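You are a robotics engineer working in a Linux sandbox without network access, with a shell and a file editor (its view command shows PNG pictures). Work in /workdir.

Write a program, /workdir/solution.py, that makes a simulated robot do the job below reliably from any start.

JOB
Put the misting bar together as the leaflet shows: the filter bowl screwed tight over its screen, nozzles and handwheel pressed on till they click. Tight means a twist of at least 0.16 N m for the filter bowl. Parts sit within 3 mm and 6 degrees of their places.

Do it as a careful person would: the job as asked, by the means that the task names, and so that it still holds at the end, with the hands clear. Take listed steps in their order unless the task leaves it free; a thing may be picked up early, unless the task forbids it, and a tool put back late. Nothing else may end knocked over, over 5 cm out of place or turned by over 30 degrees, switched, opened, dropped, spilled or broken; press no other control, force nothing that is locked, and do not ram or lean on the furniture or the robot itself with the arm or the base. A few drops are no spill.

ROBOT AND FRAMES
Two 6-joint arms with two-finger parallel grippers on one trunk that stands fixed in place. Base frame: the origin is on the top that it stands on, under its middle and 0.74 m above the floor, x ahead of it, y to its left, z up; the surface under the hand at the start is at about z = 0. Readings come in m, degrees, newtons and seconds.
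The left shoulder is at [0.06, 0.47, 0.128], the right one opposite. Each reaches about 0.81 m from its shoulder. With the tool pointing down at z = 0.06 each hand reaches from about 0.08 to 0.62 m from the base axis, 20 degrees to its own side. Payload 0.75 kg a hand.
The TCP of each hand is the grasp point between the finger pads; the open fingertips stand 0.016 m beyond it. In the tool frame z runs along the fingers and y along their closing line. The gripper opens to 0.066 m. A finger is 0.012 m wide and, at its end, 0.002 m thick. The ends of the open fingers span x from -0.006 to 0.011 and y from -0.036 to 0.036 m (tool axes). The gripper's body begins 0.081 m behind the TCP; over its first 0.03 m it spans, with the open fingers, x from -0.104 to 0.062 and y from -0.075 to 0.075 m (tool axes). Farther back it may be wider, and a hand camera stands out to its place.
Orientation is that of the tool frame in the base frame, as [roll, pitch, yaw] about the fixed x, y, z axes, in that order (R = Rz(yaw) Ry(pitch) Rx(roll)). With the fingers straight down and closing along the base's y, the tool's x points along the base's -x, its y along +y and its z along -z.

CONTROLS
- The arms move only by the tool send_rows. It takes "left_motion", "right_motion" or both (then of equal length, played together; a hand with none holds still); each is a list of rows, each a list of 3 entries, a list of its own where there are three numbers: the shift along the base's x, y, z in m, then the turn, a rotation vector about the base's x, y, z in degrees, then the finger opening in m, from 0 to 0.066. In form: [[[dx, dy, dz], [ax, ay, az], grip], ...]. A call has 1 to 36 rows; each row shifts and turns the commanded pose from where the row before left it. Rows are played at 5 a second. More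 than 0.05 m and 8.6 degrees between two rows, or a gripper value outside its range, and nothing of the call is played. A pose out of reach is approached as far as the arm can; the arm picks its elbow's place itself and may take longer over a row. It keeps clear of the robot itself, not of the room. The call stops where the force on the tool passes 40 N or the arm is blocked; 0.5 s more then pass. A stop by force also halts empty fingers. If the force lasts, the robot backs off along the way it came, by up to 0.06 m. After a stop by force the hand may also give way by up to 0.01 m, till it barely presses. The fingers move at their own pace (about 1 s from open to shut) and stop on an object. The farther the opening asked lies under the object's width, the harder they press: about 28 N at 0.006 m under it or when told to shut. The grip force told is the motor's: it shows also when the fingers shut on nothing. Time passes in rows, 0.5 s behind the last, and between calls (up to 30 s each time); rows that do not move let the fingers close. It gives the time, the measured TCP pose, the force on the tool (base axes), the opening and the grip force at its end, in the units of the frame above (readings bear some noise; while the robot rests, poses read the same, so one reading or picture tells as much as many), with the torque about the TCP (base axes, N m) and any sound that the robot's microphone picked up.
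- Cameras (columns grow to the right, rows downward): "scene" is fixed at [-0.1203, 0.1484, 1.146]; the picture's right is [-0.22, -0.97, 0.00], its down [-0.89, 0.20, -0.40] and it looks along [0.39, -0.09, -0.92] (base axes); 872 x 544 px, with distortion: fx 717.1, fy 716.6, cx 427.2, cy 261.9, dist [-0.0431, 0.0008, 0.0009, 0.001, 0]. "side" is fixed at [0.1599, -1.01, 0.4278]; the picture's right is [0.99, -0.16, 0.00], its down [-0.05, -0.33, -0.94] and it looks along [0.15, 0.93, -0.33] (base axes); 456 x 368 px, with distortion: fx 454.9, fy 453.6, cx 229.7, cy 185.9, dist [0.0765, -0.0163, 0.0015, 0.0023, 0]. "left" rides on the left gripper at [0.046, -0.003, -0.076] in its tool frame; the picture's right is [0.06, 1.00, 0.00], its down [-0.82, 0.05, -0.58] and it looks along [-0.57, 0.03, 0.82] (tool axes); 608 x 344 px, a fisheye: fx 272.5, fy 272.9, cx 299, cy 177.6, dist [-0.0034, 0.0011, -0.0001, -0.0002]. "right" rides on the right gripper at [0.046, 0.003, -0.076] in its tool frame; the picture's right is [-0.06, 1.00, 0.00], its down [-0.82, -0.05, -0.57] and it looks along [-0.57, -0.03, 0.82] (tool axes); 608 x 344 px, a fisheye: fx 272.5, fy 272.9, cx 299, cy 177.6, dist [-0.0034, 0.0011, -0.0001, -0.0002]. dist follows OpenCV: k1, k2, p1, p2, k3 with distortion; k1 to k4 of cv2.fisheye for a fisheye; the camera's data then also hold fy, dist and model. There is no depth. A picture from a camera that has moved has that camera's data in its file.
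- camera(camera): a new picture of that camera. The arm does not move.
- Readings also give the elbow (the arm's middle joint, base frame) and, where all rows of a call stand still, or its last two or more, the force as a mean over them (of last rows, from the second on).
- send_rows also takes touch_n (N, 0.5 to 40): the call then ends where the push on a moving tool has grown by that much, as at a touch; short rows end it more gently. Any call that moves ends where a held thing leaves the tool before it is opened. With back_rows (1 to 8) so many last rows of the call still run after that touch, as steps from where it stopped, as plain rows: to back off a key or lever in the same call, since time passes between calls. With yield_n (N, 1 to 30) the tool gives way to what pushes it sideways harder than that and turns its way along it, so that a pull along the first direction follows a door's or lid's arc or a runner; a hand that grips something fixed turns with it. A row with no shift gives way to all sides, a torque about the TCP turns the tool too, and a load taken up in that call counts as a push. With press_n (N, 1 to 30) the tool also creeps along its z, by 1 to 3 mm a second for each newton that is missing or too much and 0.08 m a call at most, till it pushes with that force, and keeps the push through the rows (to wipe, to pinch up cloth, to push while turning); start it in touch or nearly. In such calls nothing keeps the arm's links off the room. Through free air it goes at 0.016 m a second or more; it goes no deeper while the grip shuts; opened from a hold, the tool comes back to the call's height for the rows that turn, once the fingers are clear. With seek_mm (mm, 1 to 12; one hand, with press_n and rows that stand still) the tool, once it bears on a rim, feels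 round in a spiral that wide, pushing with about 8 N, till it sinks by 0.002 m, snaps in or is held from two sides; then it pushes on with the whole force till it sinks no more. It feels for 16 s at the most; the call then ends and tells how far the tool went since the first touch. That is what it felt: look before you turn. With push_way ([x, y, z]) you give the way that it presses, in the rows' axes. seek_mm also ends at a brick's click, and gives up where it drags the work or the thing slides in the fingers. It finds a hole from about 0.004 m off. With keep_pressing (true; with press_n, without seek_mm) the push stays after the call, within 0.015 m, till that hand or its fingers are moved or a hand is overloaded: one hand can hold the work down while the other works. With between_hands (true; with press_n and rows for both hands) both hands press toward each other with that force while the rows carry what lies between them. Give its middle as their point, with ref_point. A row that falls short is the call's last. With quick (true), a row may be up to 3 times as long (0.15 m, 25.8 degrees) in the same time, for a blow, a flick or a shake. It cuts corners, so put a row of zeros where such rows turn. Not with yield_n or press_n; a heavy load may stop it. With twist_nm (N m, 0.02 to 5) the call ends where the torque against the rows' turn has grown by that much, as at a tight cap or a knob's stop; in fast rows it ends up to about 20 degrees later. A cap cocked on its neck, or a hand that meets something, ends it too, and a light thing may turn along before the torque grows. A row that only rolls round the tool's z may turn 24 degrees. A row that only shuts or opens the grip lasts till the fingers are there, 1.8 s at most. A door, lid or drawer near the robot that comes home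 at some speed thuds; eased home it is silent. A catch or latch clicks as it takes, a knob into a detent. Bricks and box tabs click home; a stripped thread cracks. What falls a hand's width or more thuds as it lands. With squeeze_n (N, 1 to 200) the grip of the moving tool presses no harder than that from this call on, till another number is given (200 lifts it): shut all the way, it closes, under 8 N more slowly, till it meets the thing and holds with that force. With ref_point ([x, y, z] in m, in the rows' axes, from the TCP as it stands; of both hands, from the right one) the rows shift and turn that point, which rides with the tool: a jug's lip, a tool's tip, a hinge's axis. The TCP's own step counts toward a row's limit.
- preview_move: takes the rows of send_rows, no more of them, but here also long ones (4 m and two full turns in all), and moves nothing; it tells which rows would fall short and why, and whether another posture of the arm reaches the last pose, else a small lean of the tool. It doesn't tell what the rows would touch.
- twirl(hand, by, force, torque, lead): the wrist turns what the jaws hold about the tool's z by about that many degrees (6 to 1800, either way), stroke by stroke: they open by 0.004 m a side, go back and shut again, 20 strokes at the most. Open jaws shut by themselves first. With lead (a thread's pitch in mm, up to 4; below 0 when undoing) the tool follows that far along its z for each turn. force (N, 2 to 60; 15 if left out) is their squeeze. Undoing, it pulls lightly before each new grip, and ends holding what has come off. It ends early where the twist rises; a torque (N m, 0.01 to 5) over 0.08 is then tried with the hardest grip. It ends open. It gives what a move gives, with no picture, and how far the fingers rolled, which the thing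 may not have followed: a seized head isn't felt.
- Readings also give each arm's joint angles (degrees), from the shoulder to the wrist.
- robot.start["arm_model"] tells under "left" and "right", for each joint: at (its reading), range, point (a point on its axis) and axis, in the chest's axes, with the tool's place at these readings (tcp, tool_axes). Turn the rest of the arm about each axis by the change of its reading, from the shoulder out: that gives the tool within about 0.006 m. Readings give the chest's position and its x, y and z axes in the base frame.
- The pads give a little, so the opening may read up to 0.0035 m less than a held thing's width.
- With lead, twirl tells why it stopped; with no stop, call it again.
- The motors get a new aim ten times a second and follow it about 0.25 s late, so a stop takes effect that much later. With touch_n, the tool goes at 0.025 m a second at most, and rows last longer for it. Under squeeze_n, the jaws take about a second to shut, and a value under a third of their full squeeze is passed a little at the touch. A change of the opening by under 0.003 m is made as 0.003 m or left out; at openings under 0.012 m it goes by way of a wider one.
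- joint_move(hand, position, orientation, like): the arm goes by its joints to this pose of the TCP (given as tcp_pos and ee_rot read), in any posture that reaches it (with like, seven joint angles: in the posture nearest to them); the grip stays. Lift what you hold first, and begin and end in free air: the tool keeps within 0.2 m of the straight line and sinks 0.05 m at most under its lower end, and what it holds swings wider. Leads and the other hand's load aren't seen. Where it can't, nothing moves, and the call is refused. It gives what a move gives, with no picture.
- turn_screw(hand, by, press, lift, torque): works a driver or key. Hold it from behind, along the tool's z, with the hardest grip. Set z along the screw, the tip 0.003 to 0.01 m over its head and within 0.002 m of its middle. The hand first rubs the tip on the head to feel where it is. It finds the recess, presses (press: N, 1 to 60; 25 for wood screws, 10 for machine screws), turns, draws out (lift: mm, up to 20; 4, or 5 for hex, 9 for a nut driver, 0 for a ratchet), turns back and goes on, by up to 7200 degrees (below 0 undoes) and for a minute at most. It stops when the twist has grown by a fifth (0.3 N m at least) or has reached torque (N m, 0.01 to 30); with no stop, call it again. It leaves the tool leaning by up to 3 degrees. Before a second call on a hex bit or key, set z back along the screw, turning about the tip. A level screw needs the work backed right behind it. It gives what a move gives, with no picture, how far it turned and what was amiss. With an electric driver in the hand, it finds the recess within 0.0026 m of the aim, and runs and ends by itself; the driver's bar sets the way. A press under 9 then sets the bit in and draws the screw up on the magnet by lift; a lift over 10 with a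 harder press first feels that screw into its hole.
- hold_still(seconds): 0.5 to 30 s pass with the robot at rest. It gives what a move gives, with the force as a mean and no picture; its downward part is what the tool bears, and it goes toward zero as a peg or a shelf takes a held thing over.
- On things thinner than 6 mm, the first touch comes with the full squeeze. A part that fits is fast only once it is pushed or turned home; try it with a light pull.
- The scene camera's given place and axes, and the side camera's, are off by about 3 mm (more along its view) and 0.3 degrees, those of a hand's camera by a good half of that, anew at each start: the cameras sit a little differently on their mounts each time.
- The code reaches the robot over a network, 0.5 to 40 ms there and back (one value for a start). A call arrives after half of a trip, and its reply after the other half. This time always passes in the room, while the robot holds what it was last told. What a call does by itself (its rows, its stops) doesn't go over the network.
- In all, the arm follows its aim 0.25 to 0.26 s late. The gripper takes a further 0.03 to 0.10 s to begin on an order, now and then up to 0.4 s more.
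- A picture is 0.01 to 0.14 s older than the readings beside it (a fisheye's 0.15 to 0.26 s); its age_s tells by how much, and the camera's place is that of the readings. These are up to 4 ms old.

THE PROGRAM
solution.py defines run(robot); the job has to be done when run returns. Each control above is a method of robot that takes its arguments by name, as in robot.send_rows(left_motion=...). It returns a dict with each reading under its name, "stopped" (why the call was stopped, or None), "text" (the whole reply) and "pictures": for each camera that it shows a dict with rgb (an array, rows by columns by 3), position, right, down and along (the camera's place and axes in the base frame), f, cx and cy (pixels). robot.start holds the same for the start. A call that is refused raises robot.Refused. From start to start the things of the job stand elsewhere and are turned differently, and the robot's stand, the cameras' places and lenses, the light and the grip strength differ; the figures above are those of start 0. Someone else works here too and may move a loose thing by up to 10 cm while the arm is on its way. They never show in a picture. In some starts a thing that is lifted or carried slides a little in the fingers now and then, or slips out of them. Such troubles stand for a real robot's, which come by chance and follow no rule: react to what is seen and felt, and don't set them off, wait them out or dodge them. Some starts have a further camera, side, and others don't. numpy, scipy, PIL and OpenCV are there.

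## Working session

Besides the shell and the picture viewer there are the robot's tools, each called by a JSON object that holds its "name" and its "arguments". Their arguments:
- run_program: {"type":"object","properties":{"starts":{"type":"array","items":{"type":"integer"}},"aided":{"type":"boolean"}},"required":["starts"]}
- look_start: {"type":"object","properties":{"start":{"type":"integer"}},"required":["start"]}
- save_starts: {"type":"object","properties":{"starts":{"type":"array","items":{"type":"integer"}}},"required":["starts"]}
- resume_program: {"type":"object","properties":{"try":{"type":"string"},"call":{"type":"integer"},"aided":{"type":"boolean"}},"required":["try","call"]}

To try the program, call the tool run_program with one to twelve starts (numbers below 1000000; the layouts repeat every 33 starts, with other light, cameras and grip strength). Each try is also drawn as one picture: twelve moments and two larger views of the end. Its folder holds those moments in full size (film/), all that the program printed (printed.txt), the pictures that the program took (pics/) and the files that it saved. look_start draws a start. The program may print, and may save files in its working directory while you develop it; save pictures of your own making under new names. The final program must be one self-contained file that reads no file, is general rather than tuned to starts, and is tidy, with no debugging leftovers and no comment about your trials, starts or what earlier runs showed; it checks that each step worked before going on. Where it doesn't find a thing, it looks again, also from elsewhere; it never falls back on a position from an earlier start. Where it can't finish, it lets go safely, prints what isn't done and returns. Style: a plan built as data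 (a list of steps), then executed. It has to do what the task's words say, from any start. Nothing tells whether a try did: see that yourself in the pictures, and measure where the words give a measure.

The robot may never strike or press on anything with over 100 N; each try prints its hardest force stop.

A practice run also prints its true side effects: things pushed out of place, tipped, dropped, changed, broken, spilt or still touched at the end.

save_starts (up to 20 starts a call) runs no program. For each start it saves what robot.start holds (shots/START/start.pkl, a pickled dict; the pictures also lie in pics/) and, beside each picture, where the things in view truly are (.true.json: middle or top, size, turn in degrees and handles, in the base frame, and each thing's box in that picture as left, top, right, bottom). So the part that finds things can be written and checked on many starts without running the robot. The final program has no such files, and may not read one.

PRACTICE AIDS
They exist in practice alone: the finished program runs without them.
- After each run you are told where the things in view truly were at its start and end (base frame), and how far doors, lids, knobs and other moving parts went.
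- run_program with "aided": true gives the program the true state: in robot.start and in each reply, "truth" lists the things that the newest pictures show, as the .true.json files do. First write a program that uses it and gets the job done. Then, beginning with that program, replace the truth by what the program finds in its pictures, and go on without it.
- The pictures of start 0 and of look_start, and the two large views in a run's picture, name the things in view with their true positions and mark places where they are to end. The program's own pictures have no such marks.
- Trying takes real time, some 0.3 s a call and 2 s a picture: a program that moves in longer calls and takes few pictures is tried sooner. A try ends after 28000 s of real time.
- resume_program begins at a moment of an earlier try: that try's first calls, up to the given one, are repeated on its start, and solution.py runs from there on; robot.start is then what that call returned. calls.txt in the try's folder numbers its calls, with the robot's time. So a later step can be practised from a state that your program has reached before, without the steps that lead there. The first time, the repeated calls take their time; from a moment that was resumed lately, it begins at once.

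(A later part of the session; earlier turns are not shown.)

```bash
cd /workdir; ls; ls dev; cat dev/mk.sh; cat dev/core.py; cat dev/kin.py
```

```text
__pycache__
dev
pics
runs
shots
solution.py
start0
Gpipe.pkl
Gpipe2.pkl
T0.pkl
a.png
b.png
base.py
c.png
core.py
d.png
e1.py
fing0.py
fing1.py
fr.py
geo0.py
items.pkl
kin.py
kin0.py
left.png
m0.py
mk.sh
pipe1.py
pipe2.py
right.png
tools.py
track.py
truths.txt
#!/bin/bash
# usage: mk.sh mod1 mod2 ... -> solution.py
cd /workdir/dev
python3 - "$@" <<'PY'
import sys,re
out=[]
for m in sys.argv[1:]:
    s=open(m+'.py').read()
    s=re.sub(r'^from \w+ import \*\n','',s,flags=re.M)
    out.append(s.strip('\n')+'\n')
open('/workdir/solution.py','w').write('\n\n'.join(out))
PY
python3 -m py_compile /workdir/solution.py
import cv2
import numpy as np
from scipy.spatial import ConvexHull
from scipy.spatial.transform import Rotation

MM = 0.001
UP = np.array([0.0, 0.0, 1.0])


def unit(v):
    v = np.asarray(v, float)
    return v / np.maximum(np.linalg.norm(v, axis=-1, keepdims=True), 1e-12)


def turn(w):
    return Rotation.from_rotvec(w).as_matrix()


def rotvec(R):
    return Rotation.from_matrix(R).as_rotvec()


def pose(R=np.eye(3), p=(0, 0, 0)):
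    T = np.eye(4)
    T[:3, :3], T[:3, 3] = R, p
    return T


def inv(T):
    return pose(T[:3, :3].T, -T[:3, :3].T @ T[:3, 3])


def apply(T, X):
    return np.asarray(X, float) @ T[:3, :3].T + T[:3, 3]


def nudge(v):
    """The pose that turns by v[:3] and shifts by v[3:]."""
    return pose(turn(v[:3]), v[3:])


def gap(A, B):
    """The six numbers v with A @ nudge(v) = B."""
    D = inv(A) @ B
    return np.r_[rotvec(D[:3, :3]), D[:3, 3]]


class View:
    """A picture with its lens; points are given in the camera's frame."""

    def __init__(self, pic):
        self.rgb = np.ascontiguousarray(pic["rgb"])
        self.h, self.w = self.rgb.shape[:2]
        self.f = np.array([pic["f"], pic.get("fy", pic["f"])])
        self.c = np.array([pic["cx"], pic["cy"]])
        self.dist = np.r_[pic.get("dist", ()), np.zeros(5)]
        self.fisheye = pic.get("model") == "fisheye"
        axes = np.stack([pic["right"], pic["down"], pic["along"]], 1)
        self.given = pose(Rotation.from_matrix(axes).as_matrix(), pic["position"])
        self.img = self.rgb.astype(np.float32)

    def project(self, X):
        d = self.dist
        x, y, z = X[..., 0], X[..., 1], X[..., 2]
        if self.fisheye:
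            r = np.hypot(x, y) + 1e-12
            t = np.arctan2(r, z)
            q = t * t
            s = t * (1 + q * (d[0] + q * (d[1] + q * (d[2] + q * d[3])))) / r
            u, v = x * s, y * s
        else:
            z = np.maximum(z, 1e-3)
            x, y = x / z, y / z
            q = np.minimum(x * x + y * y, 2.0)
            s = 1 + q * (d[0] + q * (d[1] + q * d[4]))
            u = x * s + 2 * d[2] * x * y + d[3] * (q + 2 * x * x)
            v = y * s + d[2] * (q + 2 * y * y) + 2 * d[3] * x * y
        return np.stack([u, v], -1) * self.f + self.c

    def rays(self, uv):
        want = np.asarray(uv, float)
        aim = (want - self.c) / self.f
        for _ in range(4):
            if self.fisheye:
                t = np.linalg.norm(aim, axis=-1, keepdims=True) + 1e-12
                D = np.concatenate([aim * np.sin(t) / t, np.cos(t)], -1)
            else:
                D = unit(np.concatenate([aim, np.ones_like(aim[..., :1])], -1))
            aim = aim + (want - self.project(D)) / self.f
        return D


def sample(img, uv):
    """Bilinear look-up of an image at pixel places of any shape."""
    flat = uv.reshape(-1, 2).astype(np.float32)
    n = len(flat)
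    grid = np.zeros((n // 1024 + 1, 1024, 2), np.float32)
    grid.reshape(-1, 2)[:n] = flat
    out = cv2.remap(img, grid, None, cv2.INTER_LINEAR, borderMode=cv2.BORDER_CONSTANT)
    return out.reshape((-1,) + img.shape[2:])[:n].reshape(uv.shape[:-1] + img.shape[2:])


class Lathe:
    """A solid of revolution about its frame's z. The profile, (radius, height, colour of the next stretch) in mm,
    runs up the outside from the foot."""

    def __init__(self, profile, frame=np.eye(4), creases=None):
        self.r = np.array([p[0] for p in profile]) * MM
        self.z = np.array([p[1] for p in profile]) * MM
        self.colour = np.array([p[2] for p in profile[:-1]])
        self.frame = frame
        along = unit(np.stack([np.diff(self.r), np.diff(self.z)], 1))
        self.normal = np.stack([along[:, 1], -along[:, 0]], 1)
        self.creases = [i for i in range(len(self.r)) if self.r[i] > 0] if creases is None else creases

    def hit(self, eye, D):
        """Distance, colour and normal where rays from the eye first meet the solid."""
        R = self.frame[:3, :3]
        e, d = (eye - self.frame[:3, 3]) @ R, D @ R
        dist, colour, normal = np.full(len(D), np.inf), np.zeros(len(D), int), np.zeros((len(D), 3))
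        mid = np.array([0, 0, (self.z.min() + self.z.max()) / 2]) - e
        near = np.flatnonzero(mid @ mid - (d @ mid) ** 2 < self.r.max() ** 2 + np.ptp(self.z) ** 2 / 4)
        if not len(near):
            return dist, colour, normal
        d = d[near]
        dz = np.diff(self.z)
        dz = np.where(np.abs(dz) < 1e-5, 1e-5, dz)
        k = np.diff(self.r) / dz
        m = self.r[:-1] + k * (e[2] - self.z[:-1])
        a = (d[:, :2] ** 2).sum(1)[:, None] - (k * d[:, 2:]) ** 2
        b = (d[:, :2] @ e[:2])[:, None] - m * k * d[:, 2:]
        root = b * b - a * (e[:2] @ e[:2] - m * m)
        a = np.where(np.abs(a) < 1e-14, 1e-14, a)
        t = (-b[..., None] + np.sqrt(np.maximum(root, 0))[..., None] * [-1, 1]) / a[..., None]
        part = (e[2] + t * d[:, 2, None, None] - self.z[:-1, None]) / dz[:, None]
        t = np.where((root[..., None] > 0) & (part >= 0) & (part <= 1) & (t > 0), t, np.inf).min(2)
        seg = t.argmin(1)
        dist[near], colour[near] = t.min(1), self.colour[seg]
        radial = unit(e[:2] + d[:, :2] * np.minimum(dist[near], 9)[:, None])
        normal[near] = np.c_[radial * self.normal[seg, :1], self.normal[seg, 1]] @ R.T
        return dist, colour, normal

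    def edges(self, eye, step):
        """Points and tangents along the creases and the outline seen from the eye."""
        e = apply(inv(self.frame), eye)
        base, far = np.arctan2(e[1], e[0]), np.hypot(e[0], e[1]) + 1e-9
        P, T = [], []
        for i in self.creases:
            n = max(8, int(2 * np.pi * round(self.r[i], 3) / step))
            a = base + (np.arange(n) + 0.5) * 2 * np.pi / n
            P.append(np.stack([self.r[i] * np.cos(a), self.r[i] * np.sin(a), np.full(n, self.z[i])], 1))
            T.append(np.stack([-np.sin(a), np.cos(a), np.zeros(n)], 1))
        for i, (nr, nz) in enumerate(self.normal):
            cos = (self.r[i] - nz / nr * (e[2] - self.z[i])) / far if nr > 0.2 else 2
            if abs(cos) < 1:
                n = max(1, int(np.hypot(self.r[i + 1] - self.r[i], self.z[i + 1] - self.z[i]) / step))
                for a in base + np.arccos(cos) * np.array([-1, 1]):
                    ends = np.stack([self.r[i:i + 2] * np.cos(a), self.r[i:i + 2] * np.sin(a), self.z[i:i + 2]], 1)
                    P.append(ends[0] + (np.arange(n)[:, None] + 0.5) / n * (ends[1] - ends[0]))
                    T.append(np.tile(unit(ends[1] - ends[0]), (n, 1)))
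        if not P:
            return np.zeros((0, 3)), np.zeros((0, 3))
        return apply(self.frame, np.vstack(P)), np.vstack(T) @ self.frame[:3, :3].T


class Hull:
    """A convex solid round some corners (mm); lines names the pairs of corners that count as edges."""

    def __init__(self, corners, colour, lines=(), frame=np.eye(4)):
        self.corners, self.colour, self.lines = apply(frame, np.array(corners) * MM), colour, lines
        self.planes = ConvexHull(self.corners).equations

    def hit(self, eye, D):
        rate = D @ self.planes[:, :3].T
        t = -(self.planes[:, :3] @ eye + self.planes[:, 3]) / np.where(np.abs(rate) < 1e-12, 1e-12, rate)
        entries = np.where(rate < -1e-12, t, -np.inf)
        enter, leave = entries.max(1), np.where(rate < -1e-12, np.inf, t).min(1)
        dist = np.where((enter < leave) & (enter > 0), enter, np.inf)
        return dist, np.full(len(D), self.colour), self.planes[entries.argmax(1), :3]

    def edges(self, eye, step):
        P, T = [np.zeros((0, 3))], [np.zeros((0, 3))]
        for a, b in (self.corners[list(line)] for line in self.lines):
            n = max(1, int(np.linalg.norm(b - a) / step / 1.5))
            P.append(a + (np.arange(n)[:, None] + 0.5) / n * (b - a))
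            T.append(np.tile(unit(b - a), (n, 1)))
        return np.vstack(P), np.vstack(T)


def block(lo, hi, colour, rim=False, frame=np.eye(4)):
    """A box between two corners (mm); with rim, the rim of its top counts as edges."""
    ring = [(lo[0], lo[1]), (hi[0], lo[1]), (hi[0], hi[1]), (lo[0], hi[1])]
    lines = [(0, 1), (1, 2), (2, 3), (3, 0)] if rim else []
    return Hull([(x, y, z) for z in (hi[2], lo[2]) for x, y in ring], colour, lines, frame)


def cast(solids, eye, D):
    """Distance, colour, normal and solid's number at the first hit of each ray."""
    dist, colour = np.full(len(D), np.inf), np.zeros(len(D), int)
    normal, which = np.zeros((len(D), 3)), np.full(len(D), -1)
    for i, solid in enumerate(solids):
        t, c, n = solid.hit(eye, D)
        k = t < dist
        dist[k], colour[k], normal[k], which[k] = t[k], c[k], n[k], i
    return dist, colour, normal, which
from core import *


def spin(axis, angle):
    return Rotation.from_rotvec(np.multiply.outer(angle, axis)).as_matrix()


def wrap(angle):
    return (angle + np.pi) % (2 * np.pi) - np.pi


class Chain:
    """The kinematics of one arm; joint angles are in radians, one row a posture."""

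    def __init__(self, start, name):
        model = start["arm_model"][name]
        point = np.array(model["point"])
        upper = point[3] - point[1]
        self.sense = np.sign(model["axis"][0][2])
        self.shoulder = point[1] + np.round(start["chest position"], 3)
        self.upper, self.fore = np.linalg.norm(upper), np.linalg.norm(point[5] - point[3])
        self.hand = np.linalg.norm(model["tcp"] - point[5])
        heading = self.sense * np.radians(model["at"][0])
        self.crook = np.arctan2(upper[:2] @ [np.cos(heading), np.sin(heading)], upper[2]) - np.radians(model["at"][1])
        self.limits = np.radians(np.delete(model["range"], 2, 0))

    def forward(self, Q):
        """The joints' points and axes, and the tool's poses."""
        Q = np.atleast_2d(Q)
        roll, pitch = UP * self.sense, np.array([0.0, 1, 0])
        links = [(roll, 0 * UP), (pitch, self.upper * np.array([np.sin(self.crook), 0, np.cos(self.crook)])),
                 (pitch, self.fore * UP), (roll, 0 * UP), (pitch, 0 * UP), (roll, self.hand * UP)]
        R, p = np.tile(np.eye(3), (len(Q), 1, 1)), np.tile(self.shoulder, (len(Q), 1))
        points, axes = [], []
        for angle, (axis, link) in zip(Q.T, links):
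            points.append(p)
            axes.append(R @ axis)
            R = R @ spin(axis, angle)
            p = p + R @ link
        T = np.tile(np.eye(4), (len(Q), 1, 1))
        T[:, :3, :3], T[:, :3, 3] = R, p
        return np.stack(points, 1), np.stack(axes, 1), T

    def tool(self, q):
        return self.forward(q)[2][0]

    def jacobian(self, q):
        """Turn and shift of the tool (base axes) for each joint."""
        points, axes, T = (x[0] for x in self.forward(q))
        return np.c_[axes, np.cross(axes, T[:3, 3] - points)].T

    def inverse(self, T):
        """Postures for these tool poses, elbow up and wrist bent down, and the least room any joint has left."""
        T = np.reshape(T, (-1, 4, 4))
        w = T[:, :3, 3] - self.hand * T[:, :3, 2] - self.shoulder
        heading, far = np.arctan2(w[:, 1], w[:, 0]), np.linalg.norm(w, axis=1)
        bend = np.arccos(np.clip((far ** 2 - self.upper ** 2 - self.fore ** 2) / (2 * self.upper * self.fore), -1, 1))
        lean = np.arccos(w[:, 2] / far) - np.arctan2(self.fore * np.sin(bend), self.upper + self.fore * np.cos(bend))
        W = (spin(UP, heading) @ spin([0, 1, 0], lean + bend)).transpose(0, 2, 1) @ T[:, :3, :3]
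        Q = np.stack([self.sense * heading, lean - self.crook, bend + self.crook,
                      self.sense * np.arctan2(W[:, 1, 2], W[:, 0, 2]), np.arccos(np.clip(W[:, 2, 2], -1, 1)),
                      self.sense * np.arctan2(W[:, 2, 1], -W[:, 2, 0])], 1)
        return Q, self.room(Q)

    def room(self, Q):
        """How far (radians) postures keep from the joints' ends, a straight elbow and a straight wrist."""
        lo = np.maximum(self.limits[:, 0], [-9, -9, self.crook + 0.12, -9, 0.15, -9])
        return np.minimum(Q - lo, self.limits[:, 1] - Q).min(-1)

    def weight(self, Q):
        """Roughly the torque of gravity on each joint (N m)."""
        points, axes, T = self.forward(Q)
        masses = [(1, 0.8, (points[:, 1] + points[:, 2]) / 2), (2, 0.55, 0.4 * points[:, 2] + 0.6 * points[:, 4]),
                  (5, 0.7, points[:, 4] + T[:, :3, :3] @ [-0.02, 0, 0.09])]
        return sum((np.arange(6) <= last) * (np.cross(centre[:, None] - points, -9.81 * mass * UP) * axes).sum(2)
                   for last, mass, centre in masses)

    def read(self, reply, name):
        """The posture that best fits all of a reply's readings."""
        q = np.radians(np.delete(reply[name + "_joint angles"], 2))
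        T, R = self.tool(q), Rotation.from_euler("xyz", reply[name + "_ee_rot"], degrees=True).as_matrix()
        miss = np.r_[rotvec(R @ T[:3, :3].T), reply[name + "_tcp_pos"] - T[:3, 3]]
        J, w = self.jacobian(q), np.repeat([1 / 0.001, 1 / 0.0001], 3) ** 2
        return q + np.linalg.solve(J.T * w @ J + np.eye(6) / 0.0008 ** 2, J.T @ (w * miss))
```

```bash
cd /workdir; cat dev/track.py; cat dev/e1.py; cat dev/fr.py
```

```text
from core import *

NONE, WHITE, BLACK, BRASS, GREY, RED, ORANGE, BLUE, CLEAR, BROWN, HOLE, MESH = range(12)
PALETTE = np.array([[150, 146, 140], [235, 235, 235], [62, 62, 62], [230, 185, 50], [170, 170, 170], [230, 55, 50],
                    [240, 130, 50], [65, 125, 230], [160, 170, 185], [125, 100, 80], [120, 120, 120],
                    [150, 140, 130]], float)
VIVID = (BRASS, RED, ORANGE, BLUE)


def features(rgb):
    """Log brightness, red over green and green over blue."""
    total = (rgb[..., 0] + rgb[..., 1] + rgb[..., 2]) / 3 + 10
    return np.stack([np.log(total), (rgb[..., 0] - rgb[..., 1]) / total, (rgb[..., 1] - rgb[..., 2]) / total], -1)


def prepare(view):
    view.feat = features(cv2.GaussianBlur(view.img, (0, 0), 0.6))
    view.free = np.zeros((view.h, view.w), np.float32)
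    view.free[3:-3, 3:-3] = 1
    if view.fisheye:
        v, u = np.mgrid[:view.h, :view.w]
        view.free[np.hypot(u - view.c[0], v - view.c[1]) > 0.485 * view.w] = 0
    view.slopes = {}
    return view


def slopes(view, blur):
    if blur not in view.slopes:
        soft = cv2.GaussianBlur(view.feat, (0, 0), blur) * (blur * 2.5 / 8)
        view.slopes[blur] = [cv2.Sobel(soft, -1, *d) * view.free[..., None] for d in ((1, 0), (0, 1))]
    return view.slopes[blur]


class Outline:
    """The visible edges of some solids at the pose T (in the camera's frame), with the change of colour across each."""

    def __init__(self, view, solids, T, up=UP, others=(), pitch=4.0, step=None):
        R, eye = T[:3, :3], inv(T)[:3, 3]
        step = step or max(1.2 * MM, pitch * np.linalg.norm(eye) / view.f[0])
        P, D = map(np.vstack, zip(*[s.edges(eye, step) for s in solids]))
        index = np.flatnonzero(sample(view.free, view.project(apply(T, P))) > 0.9)
        P, D = P[index], D[index]
        scene = list(solids) + list(others)
        seen = cast(scene, eye, unit(P - eye))[0] > np.linalg.norm(P - eye, axis=1) - MM
        P, D, index = P[seen], D[seen], index[seen]
        uv = view.project(apply(T, P))
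        normal = unit(view.project(apply(T, P + D * 1e-4)) - uv)[:, ::-1] * [1, -1]
        sides = np.concatenate([uv - normal, uv + normal])
        _, colour, facing, _ = cast(scene, eye, view.rays(sides) @ R)
        shade = np.where(colour == NONE, 1, 0.68 + 0.32 * np.maximum(facing @ up, 0))
        before, after = np.split(features(PALETTE[colour] * shade[:, None]), 2)
        colours = colour.reshape(2, -1)
        change = after - before
        vivid = np.isin(colours, VIVID).any(0)
        change[vivid & (colours[0] != colours[1]) & (colours != BLACK).all(0), 0] *= 0.2
        change[vivid & (colours[0] == colours[1])] *= 0.7
        size = np.linalg.norm(change, axis=1)
        keep = size > 0.15
        self.view, self.P, self.normal, self.index = view, P[keep], normal[keep], index[keep]
        self.change, self.size, self.colours = unit(change[keep]), size[keep], colours[:, keep]

    def pixels(self, T):
        """Where the edges lie in the picture, and how that changes with T @ nudge(v)."""
        X = apply(T, self.P)
        uv = self.view.project(X)
        shift = np.stack([self.view.project(X + a * 1e-5) - uv for a in T[:3, :3].T], -1) / 1e-5
        return uv, np.concatenate([np.cross(self.P[:, None], shift), shift], -1)

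    def support(self, uv, blur):
        """Mean agreement with the picture for each of many placings uv of the edges."""
        gx, gy = slopes(self.view, blur)
        a = (self.change * self.normal[:, :1]).astype(np.float32)
        b = (self.change * self.normal[:, 1:]).astype(np.float32)
        step = np.einsum("hnc,nc->hn", sample(gx, uv), a) + np.einsum("hnc,nc->hn", sample(gy, uv), b)
        return np.tanh(step / (0.6 * self.size).astype(np.float32)) @ np.sqrt(self.size) / np.sqrt(self.size).sum()

    def measure(self, uv, reach):
        """How far along its normal each edge truly lies, and how plainly it shows there."""
        s = np.arange(-reach - 2, reach + 2.01, 0.5)
        line = uv[:, None] + s[:, None] * self.normal[:, None]
        side = self.normal[:, None, ::-1] * [1, -1]
        feat = sample(self.view.feat, line - side) + sample(self.view.feat, line + side)
        raw = sample(self.view.img, line - side) + sample(self.view.img, line) + sample(self.view.img, line + side)
        plain = np.tanh(np.einsum("nsc,nc->ns", feat[:, 6:] - feat[:, :-6], self.change) / self.size[:, None])
        sharp = np.linalg.norm(raw[:, 5:-1] + raw[:, 4:-2] - raw[:, 2:-4] - raw[:, 1:-5], axis=2)
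        peak = (sharp[:, 1:-1] >= sharp[:, :-2]) & (sharp[:, 1:-1] > sharp[:, 2:])
        plain = plain[:, 1:-1] * peak * (sample(self.view.free, line[:, 4:-4]) > 0.9)
        best = (plain * np.exp(-0.5 * (s[4:-4] / reach) ** 2)).argmax(1)
        n = np.arange(len(uv))
        a, b, c = (sharp[n, best + k] for k in range(3))
        fine = np.clip(0.25 * (a - c) / np.minimum(a - 2 * b + c, -1e-6), -0.25, 0.25)
        return s[4:-4][best] + fine, np.clip(plain[n, best] * 1.6 - 0.2, 0, 1)


class Fit:
    """A pose fitted to a picture: T, what the picture tells of it (info, pull) and the share of edges that agree."""

    def __init__(self, T, info=np.zeros((6, 6)), pull=np.zeros(6), score=0.0, count=0):
        self.T, self.info, self.pull, self.score, self.count = T, info, pull, score, count


def refine(view, solids, T, prior, cov, reaches=(5, 3, 2, 2), **how):
    stiff = np.linalg.inv(cov)
    for k, reach in enumerate(reaches):
        if k in (0, 2):
            edges = Outline(view, solids, T, **how)
            if len(edges.P) < 12:
                return Fit(T)
        uv, J = edges.pixels(T)
        off, plain = edges.measure(uv, reach)
        A = np.einsum("ni,nij->nj", edges.normal, J)
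        trust = plain * np.minimum(edges.size * 2, 1) * min(1, 80 / len(off)) / 0.5 ** 2
        v = np.zeros(6)
        for width in (reach * 0.6, reach * 0.4, reach * 0.3):
            w = trust / (1 + ((off - A @ v) / width) ** 2) ** 2
            info, pull = A.T @ (A * w[:, None]), A.T @ (w * off)
            v = np.linalg.solve(info + stiff, pull - stiff @ gap(prior, T))
        T = T @ nudge(v)
    agree = plain * np.exp(-0.5 * (off - A @ v) ** 2)
    return Fit(T, info, pull - info @ v, agree @ edges.size / edges.size.sum(), len(off))


def locate(view, solids, prior, cov, tries=3, draws=2500, **how):
    """The best fit of the solids near the prior pose, whose doubt is cov."""
    edges = Outline(view, solids, prior, pitch=6.0, **how)
    if len(edges.P) < 12:
        return Fit(prior)
    uv, J = edges.pixels(prior)
    J = J.reshape(-1, 6) @ np.linalg.cholesky(cov)
    spread = np.sqrt((J ** 2).sum() / len(uv))
    rng = np.random.default_rng(0)
    starts = [np.zeros(6)]
    if spread > 2.5:
        def rate(Z, blur):
            return edges.support(uv + (Z @ J.T).reshape(len(Z), -1, 2), blur) - 0.003 * (Z ** 2).sum(1)

        blurs = [b for b in (6, 3, 1.5) if b < spread * 0.7]
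        Z = rng.standard_normal((draws, 6)) * 1.3
        order, starts = np.argsort(-rate(Z, blurs[0])), []
        moved = J.T @ J / len(uv)
        for z in Z[order[:300]]:
            if len(starts) < tries and all((z - s) @ moved @ (z - s) > (2.5 * blurs[0]) ** 2 for s in starts):
                starts.append(z)
        for blur in np.repeat(blurs, 2):
            wobble = np.linalg.cholesky(np.linalg.inv(moved * 3 / blur ** 2 + np.eye(6) * 2))
            for i, z in enumerate(starts):
                Z = z + rng.standard_normal((150, 6)) @ wobble.T
                starts[i] = Z[np.argsort(-rate(Z, blur))[:6]].mean(0)
    fits = [refine(view, solids, prior @ nudge(np.linalg.cholesky(cov) @ z), prior, cov, **how) for z in starts]
    stiff = np.linalg.inv(cov)
    return max(fits, key=lambda f: f.score - 0.003 * gap(prior, f.T) @ stiff @ gap(prior, f.T))


def doubt_about(centre, angle, shift):
    """Covariance of a pose that may be turned (degrees) about a point of its own frame and shifted (m)."""
    G = np.eye(6)
    G[3:, :3] = np.cross(np.eye(3), centre)
    return G @ np.diag(np.r_[np.radians(angle) * np.ones(3), shift * np.ones(3)] ** 2) @ G.T


def fingers(opening, frame=np.eye(4)):
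    """The two fingers, each a wedge on a knuckle, in the tool's frame."""
    wedge = [(8.7, -0.1, 17), (-1.1, -0.1, 17), (8.7, 2, 17), (-1.1, 2, 17),
             (18.8, 24.2, -34), (18.8, 4.9, -34), (-19.4, 4.9, -34), (-19.4, 22.2, -34)]
    knuckle = [(x, y, z) for x, z in ((18, -34), (27, -41), (28, -48), (24, -56), (22, -78), (-30, -78), (-19.4, -34))
               for y in (3, 24)]
    return [Hull([(x, side * (y + opening / 2 / MM), z) for x, y, z in corners], BLACK, lines, frame)
            for side in (-1, 1) for corners, lines in ((wedge, [(0, 1), (2, 4), (1, 6)]), (knuckle, []))]
from kin import *
import pickle
def toolR(yaw=0,pitch=0,roll=0): return Rotation.from_euler('ZYX',[yaw,-pitch,roll],degrees=True).as_matrix()@np.diag([-1.,1,-1])
def run(robot):
    rng=np.random.default_rng(1); out=[]
    for h,s in (('left',1),('right',-1)):
        c=Chain(robot.start,h); print(c.shoulder,c.upper,c.fore,c.hand,np.degrees(c.crook))
        T=pose(toolR(0),[.3,.4*s,.25]); robot.joint_move(hand=h,position=list(T[:3,3]),orientation=[180,0,180])
        qc=c.inverse(T)[0][0]
        def to(q1,n=None):
            nonlocal qc,T
            n=n or int(np.abs(q1-qc).max()/.06)+2
            Ts=c.forward(qc+np.linspace(0,1,n+1)[1:,None]*(q1-qc))[2]; rows=[]
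            for t in Ts: rows.append([list(t[:3,3]-T[:3,3]),list(np.degrees(rotvec(t[:3,:3]@T[:3,:3].T))),.066]); T=t
            rows+=[[[0,0,0],[0,0,0],.066]]*2
            while rows: r=robot.send_rows(**{h+'_motion':rows[:36]}); rows=rows[36:]; assert not r['stopped'],r['stopped']
            q0=qc; qc=q1
            out.append((h,q0,q1,c.read(r,h),c.weight(q1)[0],c.jacobian(q1).T@np.r_[r[h+'_ft_torque'],r[h+'_ft_force']]))
        for k in range(7):
            while True:
                p=[rng.uniform(.2,.36),s*rng.uniform(0,.4),rng.uniform(.19,.22)]
                Q,room=c.inverse(pose(toolR(rng.uniform(-40,40)-s*30,rng.uniform(-10,45),rng.uniform(-20,20)),p))
                if room[0]>.1 and abs(Q[0,3])<1.3: break
            d=rng.choice([-1,1],6)*np.radians(3)
            to(Q[0]); to(Q[0]-d,3); to(Q[0],3); to(Q[0]+d*.1,1); to(Q[0]+d*.2,1); to(Q[0]+d*.3,1); to(Q[0]-d*.5,1)
        to(c.inverse(pose(toolR(0),[.3,.4*s,.25]))[0][0])
    pickle.dump(out,open('fr.pkl','wb'))
import pickle,numpy as np
np.set_printoptions(linewidth=200,suppress=True,precision=2)
for s in (0,2,40):
  O=pickle.load(open(f'/workdir/runs/006_start{s}/fr.pkl','rb'))
  for h in ('left','right'):
    o=[x for x in O if x[0]==h][:-1]
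    q0,q1,q,tau,tq=[np.array([x[i] for x in o]) for i in range(1,6)]
    e=np.degrees(q-q1); d=np.sign(q1-q0); k=np.arange(len(o))%7
    print(s,h)
    for j in range(6):
        m=np.isin(k,(2,3,4,5))
        A=np.c_[tau[:,j],-d[:,j],-d[:,j]*abs(tau[:,j])]
        x=np.linalg.solve(A[m].T@A[m]+np.eye(3)*.02,A[m].T@e[m,j]); r=(e[:,j]-A@x)*d[:,j]
        B=np.c_[-np.radians(e[:,j]),tau[:,j]]; y=np.linalg.lstsq(B,tq[:,j],rcond=None)[0]
        print(' j',j,'tau %.1f..%.1f'%(tau[:,j].min(),tau[:,j].max()),'sag,b0,b1',x,'rms %.2f'%r[m].std(),'by kind',np.array([r[k==i].mean() for i in range(7)]),'K',y)
```

View /workdir/runs/006_start0/film.png

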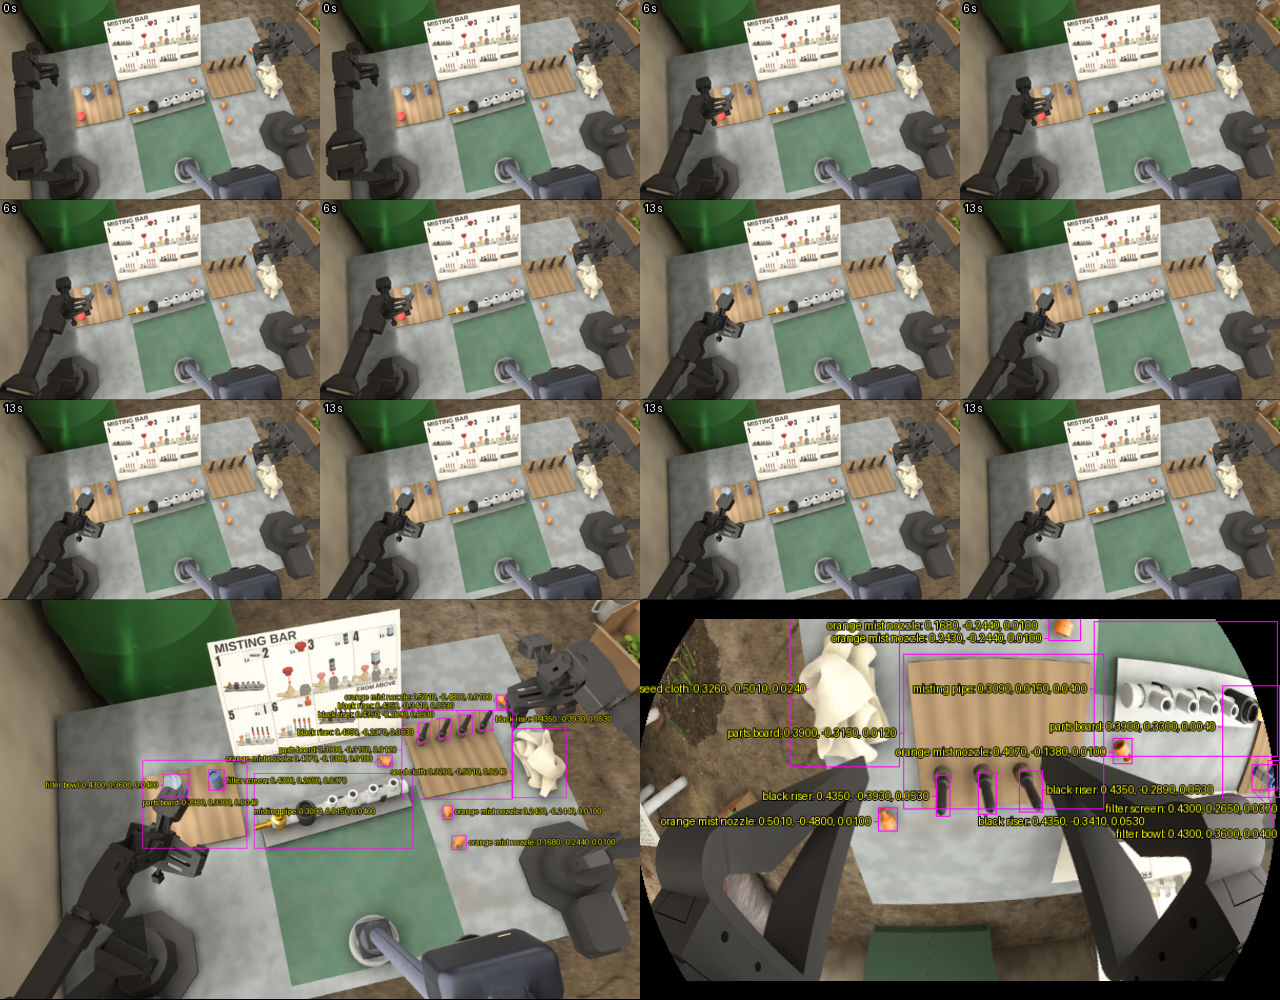

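```bash
cd /workdir; ls runs/006_start0 runs/006_start0/film; tail -n 12 runs/006_start0/calls.txt | cut -c1-600; cat runs/006_start0/printed.txt | tail; cat dev/tools.py dev/pipe1.py dev/base.py
```

```text
runs/006_start0:
calls.txt
film
film.png
pics
printed.txt
solution.py

runs/006_start0/film:
00_0s.png
01_0s.png
02_6s.png
03_6s.png
04_6s.png
05_6s.png
06_13s.png
07_13s.png
08_13s.png
09_13s.png
10_13s.png
11_13s.png
1 1.1 s joint_move
2 3.2 s send_rows
3 4.8 s send_rows
4 6.3 s send_rows
5 7.4 s send_rows
6 8.5 s send_rows
7 9.6 s send_rows
8 10.7 s send_rows
9 13.5 s send_rows
  File "<frozen runpy>", line 88, in _run_code
  File "solution.py", line 314, in run
    to(Q[0]); to(Q[0]-d,3); to(Q[0],3); to(Q[0]+d*.1,1); to(Q[0]+d*.2,1); to(Q[0]+d*.3,1); to(Q[0]-d*.5,1)
    ~~^^^^^^
  File "solution.py", line 305, in to
    while rows: r=robot.send_rows(**{h+'_motion':rows[:36]}); rows=rows[36:]; assert not r['stopped'],r['stopped']
                                                                                     ^^^^^^^^^^^^^^^^
AssertionError: stopped in row 12 (left hand): the arm was blocked (upper arm on something outside); the commanded pose is now the measured one
from track import *
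import pickle
def rpy(e): return Rotation.from_euler('xyz',e,degrees=True).as_matrix()
def toolT(r,h): return pose(rpy(r[h+'_ee_rot']),r[h+'_tcp_pos'])
def overlay(view,T,S,s=3,others=(),im=None,col=(0,0,255),pitch=2.0,gamma=1):
    e=Outline(view,S,T,others=others,pitch=pitch)
    uv=view.project(apply(T,e.P))
    if im is None: im=cv2.resize((255*(view.rgb[:,:,::-1]/255.)**gamma).astype('uint8'),None,fx=s,fy=s,interpolation=cv2.INTER_CUBIC)
    for u,v in (uv+.5)*s-.5: cv2.circle(im,(int(round(u)),int(round(v))),1 if s>1.5 else 0,col,-1)
    return im
def geofit(G,free,build,items,reaches=(5,3,2,2),sig=3.0,verbose=True):
    """items: dicts view,T,prior,cov,(others),(arg),(group): pictures of one group share the pose."""
    G0=dict(G); n=len(free)
    for reach in reaches:
        groups={}
        for k,it in enumerate(items):
            S=build(G,it.get('arg')); T=it['T']; eye=inv(T)[:3,3]
            step=max(1.2*MM,4*np.linalg.norm(eye)/it['view'].f[0])
            e=Outline(it['view'],S,T,step=step,others=it['others'](T) if 'others' in it else (),up=it.get('up',UP))
            if len(e.P)<12: continue
            uv,J=e.pixels(T); off,plain=e.measure(uv,reach)
            A=np.einsum('ni,nij->nj',e.normal,J); B=np.zeros((len(off),n))
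            P0=np.vstack([s.edges(eye,step)[0] for s in S])
            for j,name in enumerate(free):
                for d in (.0011,-.0011):
                    P=np.vstack([s.edges(eye,step)[0] for s in build({**G,name:G[name]+d},it.get('arg'))])
                    if P.shape==P0.shape:
                        B[:,j]=np.einsum('nj,nj->n',A[:,3:],P[e.index]-e.P)/d; break
            groups.setdefault(it.get('group',k),[]).append((it,A,B,off,plain*np.minimum(e.size*2,1)))
        dg=np.zeros(n); V={g:np.zeros(6) for g in groups}
        for width in (.6*reach,.4*reach,.3*reach):
            H=np.eye(n)/sig**2; b=-np.array([G[f]-G0[f] for f in free])/sig**2; keep={}; R=[]
            for g,l in groups.items():
                A,B,off,tr=[np.concatenate([x[i] for x in l]) for i in (1,2,3,4)]; it=l[0][0]
                r=off-A@V[g]-B@dg; w=tr/(1+(r/width)**2)**2; K=np.linalg.inv(it['cov']); R.append((w@r**2,w.sum(),len(w)))
                Haa=A.T@(A*w[:,None])+K; Hab=A.T@(B*w[:,None]); ba=A.T@(w*off)-K@gap(it['prior'],it['T'])
                H+=B.T@(B*w[:,None])-Hab.T@np.linalg.solve(Haa,Hab); b+=B.T@(w*off)-Hab.T@np.linalg.solve(Haa,ba); keep[g]=(Haa,Hab,ba)
            dg=np.linalg.solve(H,b)
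            for g,(Haa,Hab,ba) in keep.items(): V[g]=np.linalg.solve(Haa,ba-Hab@dg)
        for j,f in enumerate(free): G[f]+=dg[j]
        for g,l in groups.items():
            for x in l: x[0]['T']=x[0]['T']@nudge(V[g])
        R=np.sum(R,0)
        if verbose: print('reach',reach,'rms %.2f inl %.2f'%(np.sqrt(R[0]/R[1]),R[1]/R[2]))
    sd=np.sqrt(np.diag(np.linalg.inv(H)))
    print(', '.join('%s=%.2f'%(f,G[f])+('(?%.1f)'%s if s>.3 else '') for f,s in zip(free,sd)))
    return G
from tools import *
import sys
def at(x,y=0,z=0): return pose(p=np.array([x,y,z])*MM)
def lying(z): return pose(turn([0,np.pi/2,0]),[0,0,z*MM])
G=dict(stem=-121.2,head=-59.7,s0=2,sp=48,zs=71.5,rs=11.5,rc=7.5,zc=1.,rh=6.3,zp=32,pz=10,p0=-164,p1=182.5,pw=45,
  hr=22,hz=54,hr2=20.5,hz2=56,nr=17.5,nz=66,ni=14,nf=54, vr=15,vz=48,vr2=8,vz2=56,vz3=68,sr=3.5,sz=77,sr2=2,
  pr=13,tr=15.5,tl=16,b0=-182.5,br=5.5,b1=-150,br2=9,b2=-141,c0=168,c1=182,cr=16,k0=26,k1=122,kw=5,ky0=13,ky1=18,kz=38,top=80,vb=14,hb=8)
def pipe(g,arg=None):
    g=type('G',(),g)
    S=[block([g.p0,-g.pw,0],[g.p1,g.pw,g.pz],GREY,True)]
    S.append(Lathe([(g.vr,g.vb,BRASS),(g.vr,g.vz,BRASS),(g.vr2,g.vz2,BRASS),(g.vr2,g.vz3,BRASS),(g.sr,g.vz3,BRASS),(g.sr,g.sz,BRASS),(g.sr2,g.top,BRASS),(0,g.top,0)],at(g.stem)))
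    S.append(Lathe([(g.hr,g.hb,BLACK),(g.hr,g.hz,BLACK),(g.hr2,g.hz2,BLACK),(g.nr,g.hz2,BLACK),(g.nr,g.nz,BLACK),(g.ni,g.nz,BLACK),(g.ni,g.nf,BLACK),(0,g.nf,0)],at(g.head),[0,1,4,5]))
    for i in range(4):
        x=g.s0+g.sp*i
        S.append(Lathe([(g.rs,g.zp,WHITE),(g.rs,g.zs,WHITE),(g.rc,g.zs,WHITE),(g.rh,g.zs-g.zc,HOLE),(g.rh,g.zs-20,HOLE),(0,g.zs-20,0)],at(x),[1,3]))
        S.append(Lathe([(0,x-g.tl,WHITE),(g.tr,x-g.tl,WHITE),(g.tr,x+g.tl,WHITE),(0,x+g.tl,0)],lying(g.zp)))
    S.append(Lathe([(0,g.b0,BRASS),(g.br,g.b0,BRASS),(g.br,g.b1,BRASS),(g.br2,g.b1,BRASS),(g.br2,g.b2,WHITE),(g.pr,g.b2,WHITE),(g.pr,g.c0,WHITE),(g.cr,g.c0,WHITE),(g.cr,g.c1,WHITE),(0,g.c1,0)],lying(g.zp)))
    for x in (g.k0,g.k1):
        for s in (-1,1): S.append(block([x-g.kw,s*g.ky0,g.pz],[x+g.kw,s*g.ky1,g.kz],BLACK,True))
    return S
def load(run,tags=('pipe',)):
    L=pickle.load(open(f'../runs/{run}/log.pkl','rb')); out=[]
    t=[t for t in L[0]['truth'] if t['name']=='misting pipe'][0]
    W=pose(turn([0,0,np.radians(t['yaw'])]),[*t['centre'][:2],0])
    mount={}
    for h in ('left','right'):
        v=prepare(View(L[0]['pictures'][h])); T=inv(v.given)@toolT(L[0],h)
        mount[h]=locate(v,fingers(L[0][h+'_opening']),T,doubt_about([.046,0,-.076],.15,.002),up=-UP).T
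    r=L[0]
    for i,d in enumerate(L):
        if 'left_tcp_pos' in d: r=d
        if d['tag'] in tags:
            h=list(d['pictures'])[0]; v=prepare(View(d['pictures'][h]))
            out.append(dict(view=v,h=h,r=r,W=W,run=run,mount=mount.get(h),i=i,truth=L[0]['truth'],tag=d['tag'],before=L[max(i-4,0)]))
    return out
def pipe_item(it,S):
    v=it['view']; T=inv(v.given)@it['W']; eye=inv(T)[:3,3]
    it['prior']=T; it['cov']=doubt_about(eye,3.5,.008) if it['h']!='scene' else doubt_about(eye,.3,.003)
    if it['h']!='scene':
        it['others']=lambda T,it=it: fingers(it['r'][it['h']+'_opening'],inv(T)@it['mount'])
        hide(v,fingers(it['r'][it['h']+'_opening'],it['mount']))
    f=locate(v,S,T,it['cov']); it['T']=f.T; it['fit']=f
    return it
def hide(v,S):
    for s in S:
        C=s.corners; a,b=np.triu_indices(len(C),1); P=(C[a]+np.linspace(0,1,5)[:,None,None]*(C[b]-C[a])).reshape(-1,3)
        h=cv2.convexHull(v.project(P).round().astype(np.int32)); cv2.fillConvexPoly(v.free,h,0); cv2.polylines(v.free,[h],True,0,5)
if __name__=='__main__':
    import time
    items=load('003_start0',('cam',)); items=[items[k] for k in (1,2,3,5,15,16)]+load('004_start0')+load('004_start4')
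    S=pipe(G); t=time.time()
    for it in items: pipe_item(it,S)
    print((time.time()-t)/len(items),np.round([it['fit'].score for it in items],2))
    good=[it for it in items if it['fit'].score>.3]
    for it in good: it.pop('others')
    free=[k for k in G if k not in('pw','zc','top')]
    geofit(G,free,pipe,good,(5,4,3,3,2,2))
    pickle.dump(G,open('Gpipe.pkl','wb'))
    cv2.imwrite('a.png',np.vstack([overlay(items[k]['view'],items[k]['T'],pipe(G),pitch=3)[:420] for k in (0,1,5)]))
import numpy as np, pickle, time
from scipy.spatial.transform import Rotation as Rot
LOG=[]
def rpy(e): return Rot.from_euler('xyz',e,degrees=True).as_matrix()
def toolR(yaw=0,pitch=0,roll=0):
    # yaw: heading of the camera's view; pitch: fingers lean toward the heading
    return Rot.from_euler('ZYX',[yaw,-pitch,roll],degrees=True).as_matrix()@np.diag([-1.,1,-1])
class X:
    def __init__(s,robot):
        s.r=robot; s.last=robot.start; s.grip={'left':0.066,'right':0.066}
        s.rec('start',robot.start)
    def rec(s,tag,r):
        d={k:v for k,v in r.items() if k!='pictures'}
        d['pictures']={c:dict(p) for c,p in r.get('pictures',{}).items()}
        d['tag']=tag; LOG.append(d)
        if 'left_tcp_pos' in r or 'right_tcp_pos' in r: s.last={**s.last,**r}
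        return r
    def pose(s,h): return np.array(s.last[h+'_tcp_pos']),rpy(s.last[h+'_ee_rot'])
    def go(s,h,p,R=None,grip=None,step=0.04,tag='go',**kw):
        p0,R0=s.pose(h)
        if R is None: R=R0
        if grip is not None: s.grip[h]=grip
        d=np.array(p)-p0; w=Rot.from_matrix(R@R0.T).as_rotvec(degrees=True)
        n=int(max(1,np.ceil(np.linalg.norm(d)/step),np.ceil(np.linalg.norm(w)/8)))
        rows=[[list(d/n),list(w/n),s.grip[h]]]*n
        while rows:
            r=s.rec(tag,s.r.send_rows(**{h+'_motion':rows[:36]},**kw)); rows=rows[36:]
            if r['stopped']: print('STOP',r['stopped']); break
        return r
    def rel(s,h,d,w=(0,0,0),n=1,grip=None,tag='rel',**kw):
        if grip is not None: s.grip[h]=grip
        rows=[[list(np.array(d)/n),list(np.array(w)/n),s.grip[h]]]*n
        return s.rec(tag,s.r.send_rows(**{h+'_motion':rows},**kw))
    def cam(s,c,tag='cam'): return s.rec(tag,s.r.camera(camera=c))
    def save(s): pickle.dump(LOG,open('log.pkl','wb'))
```

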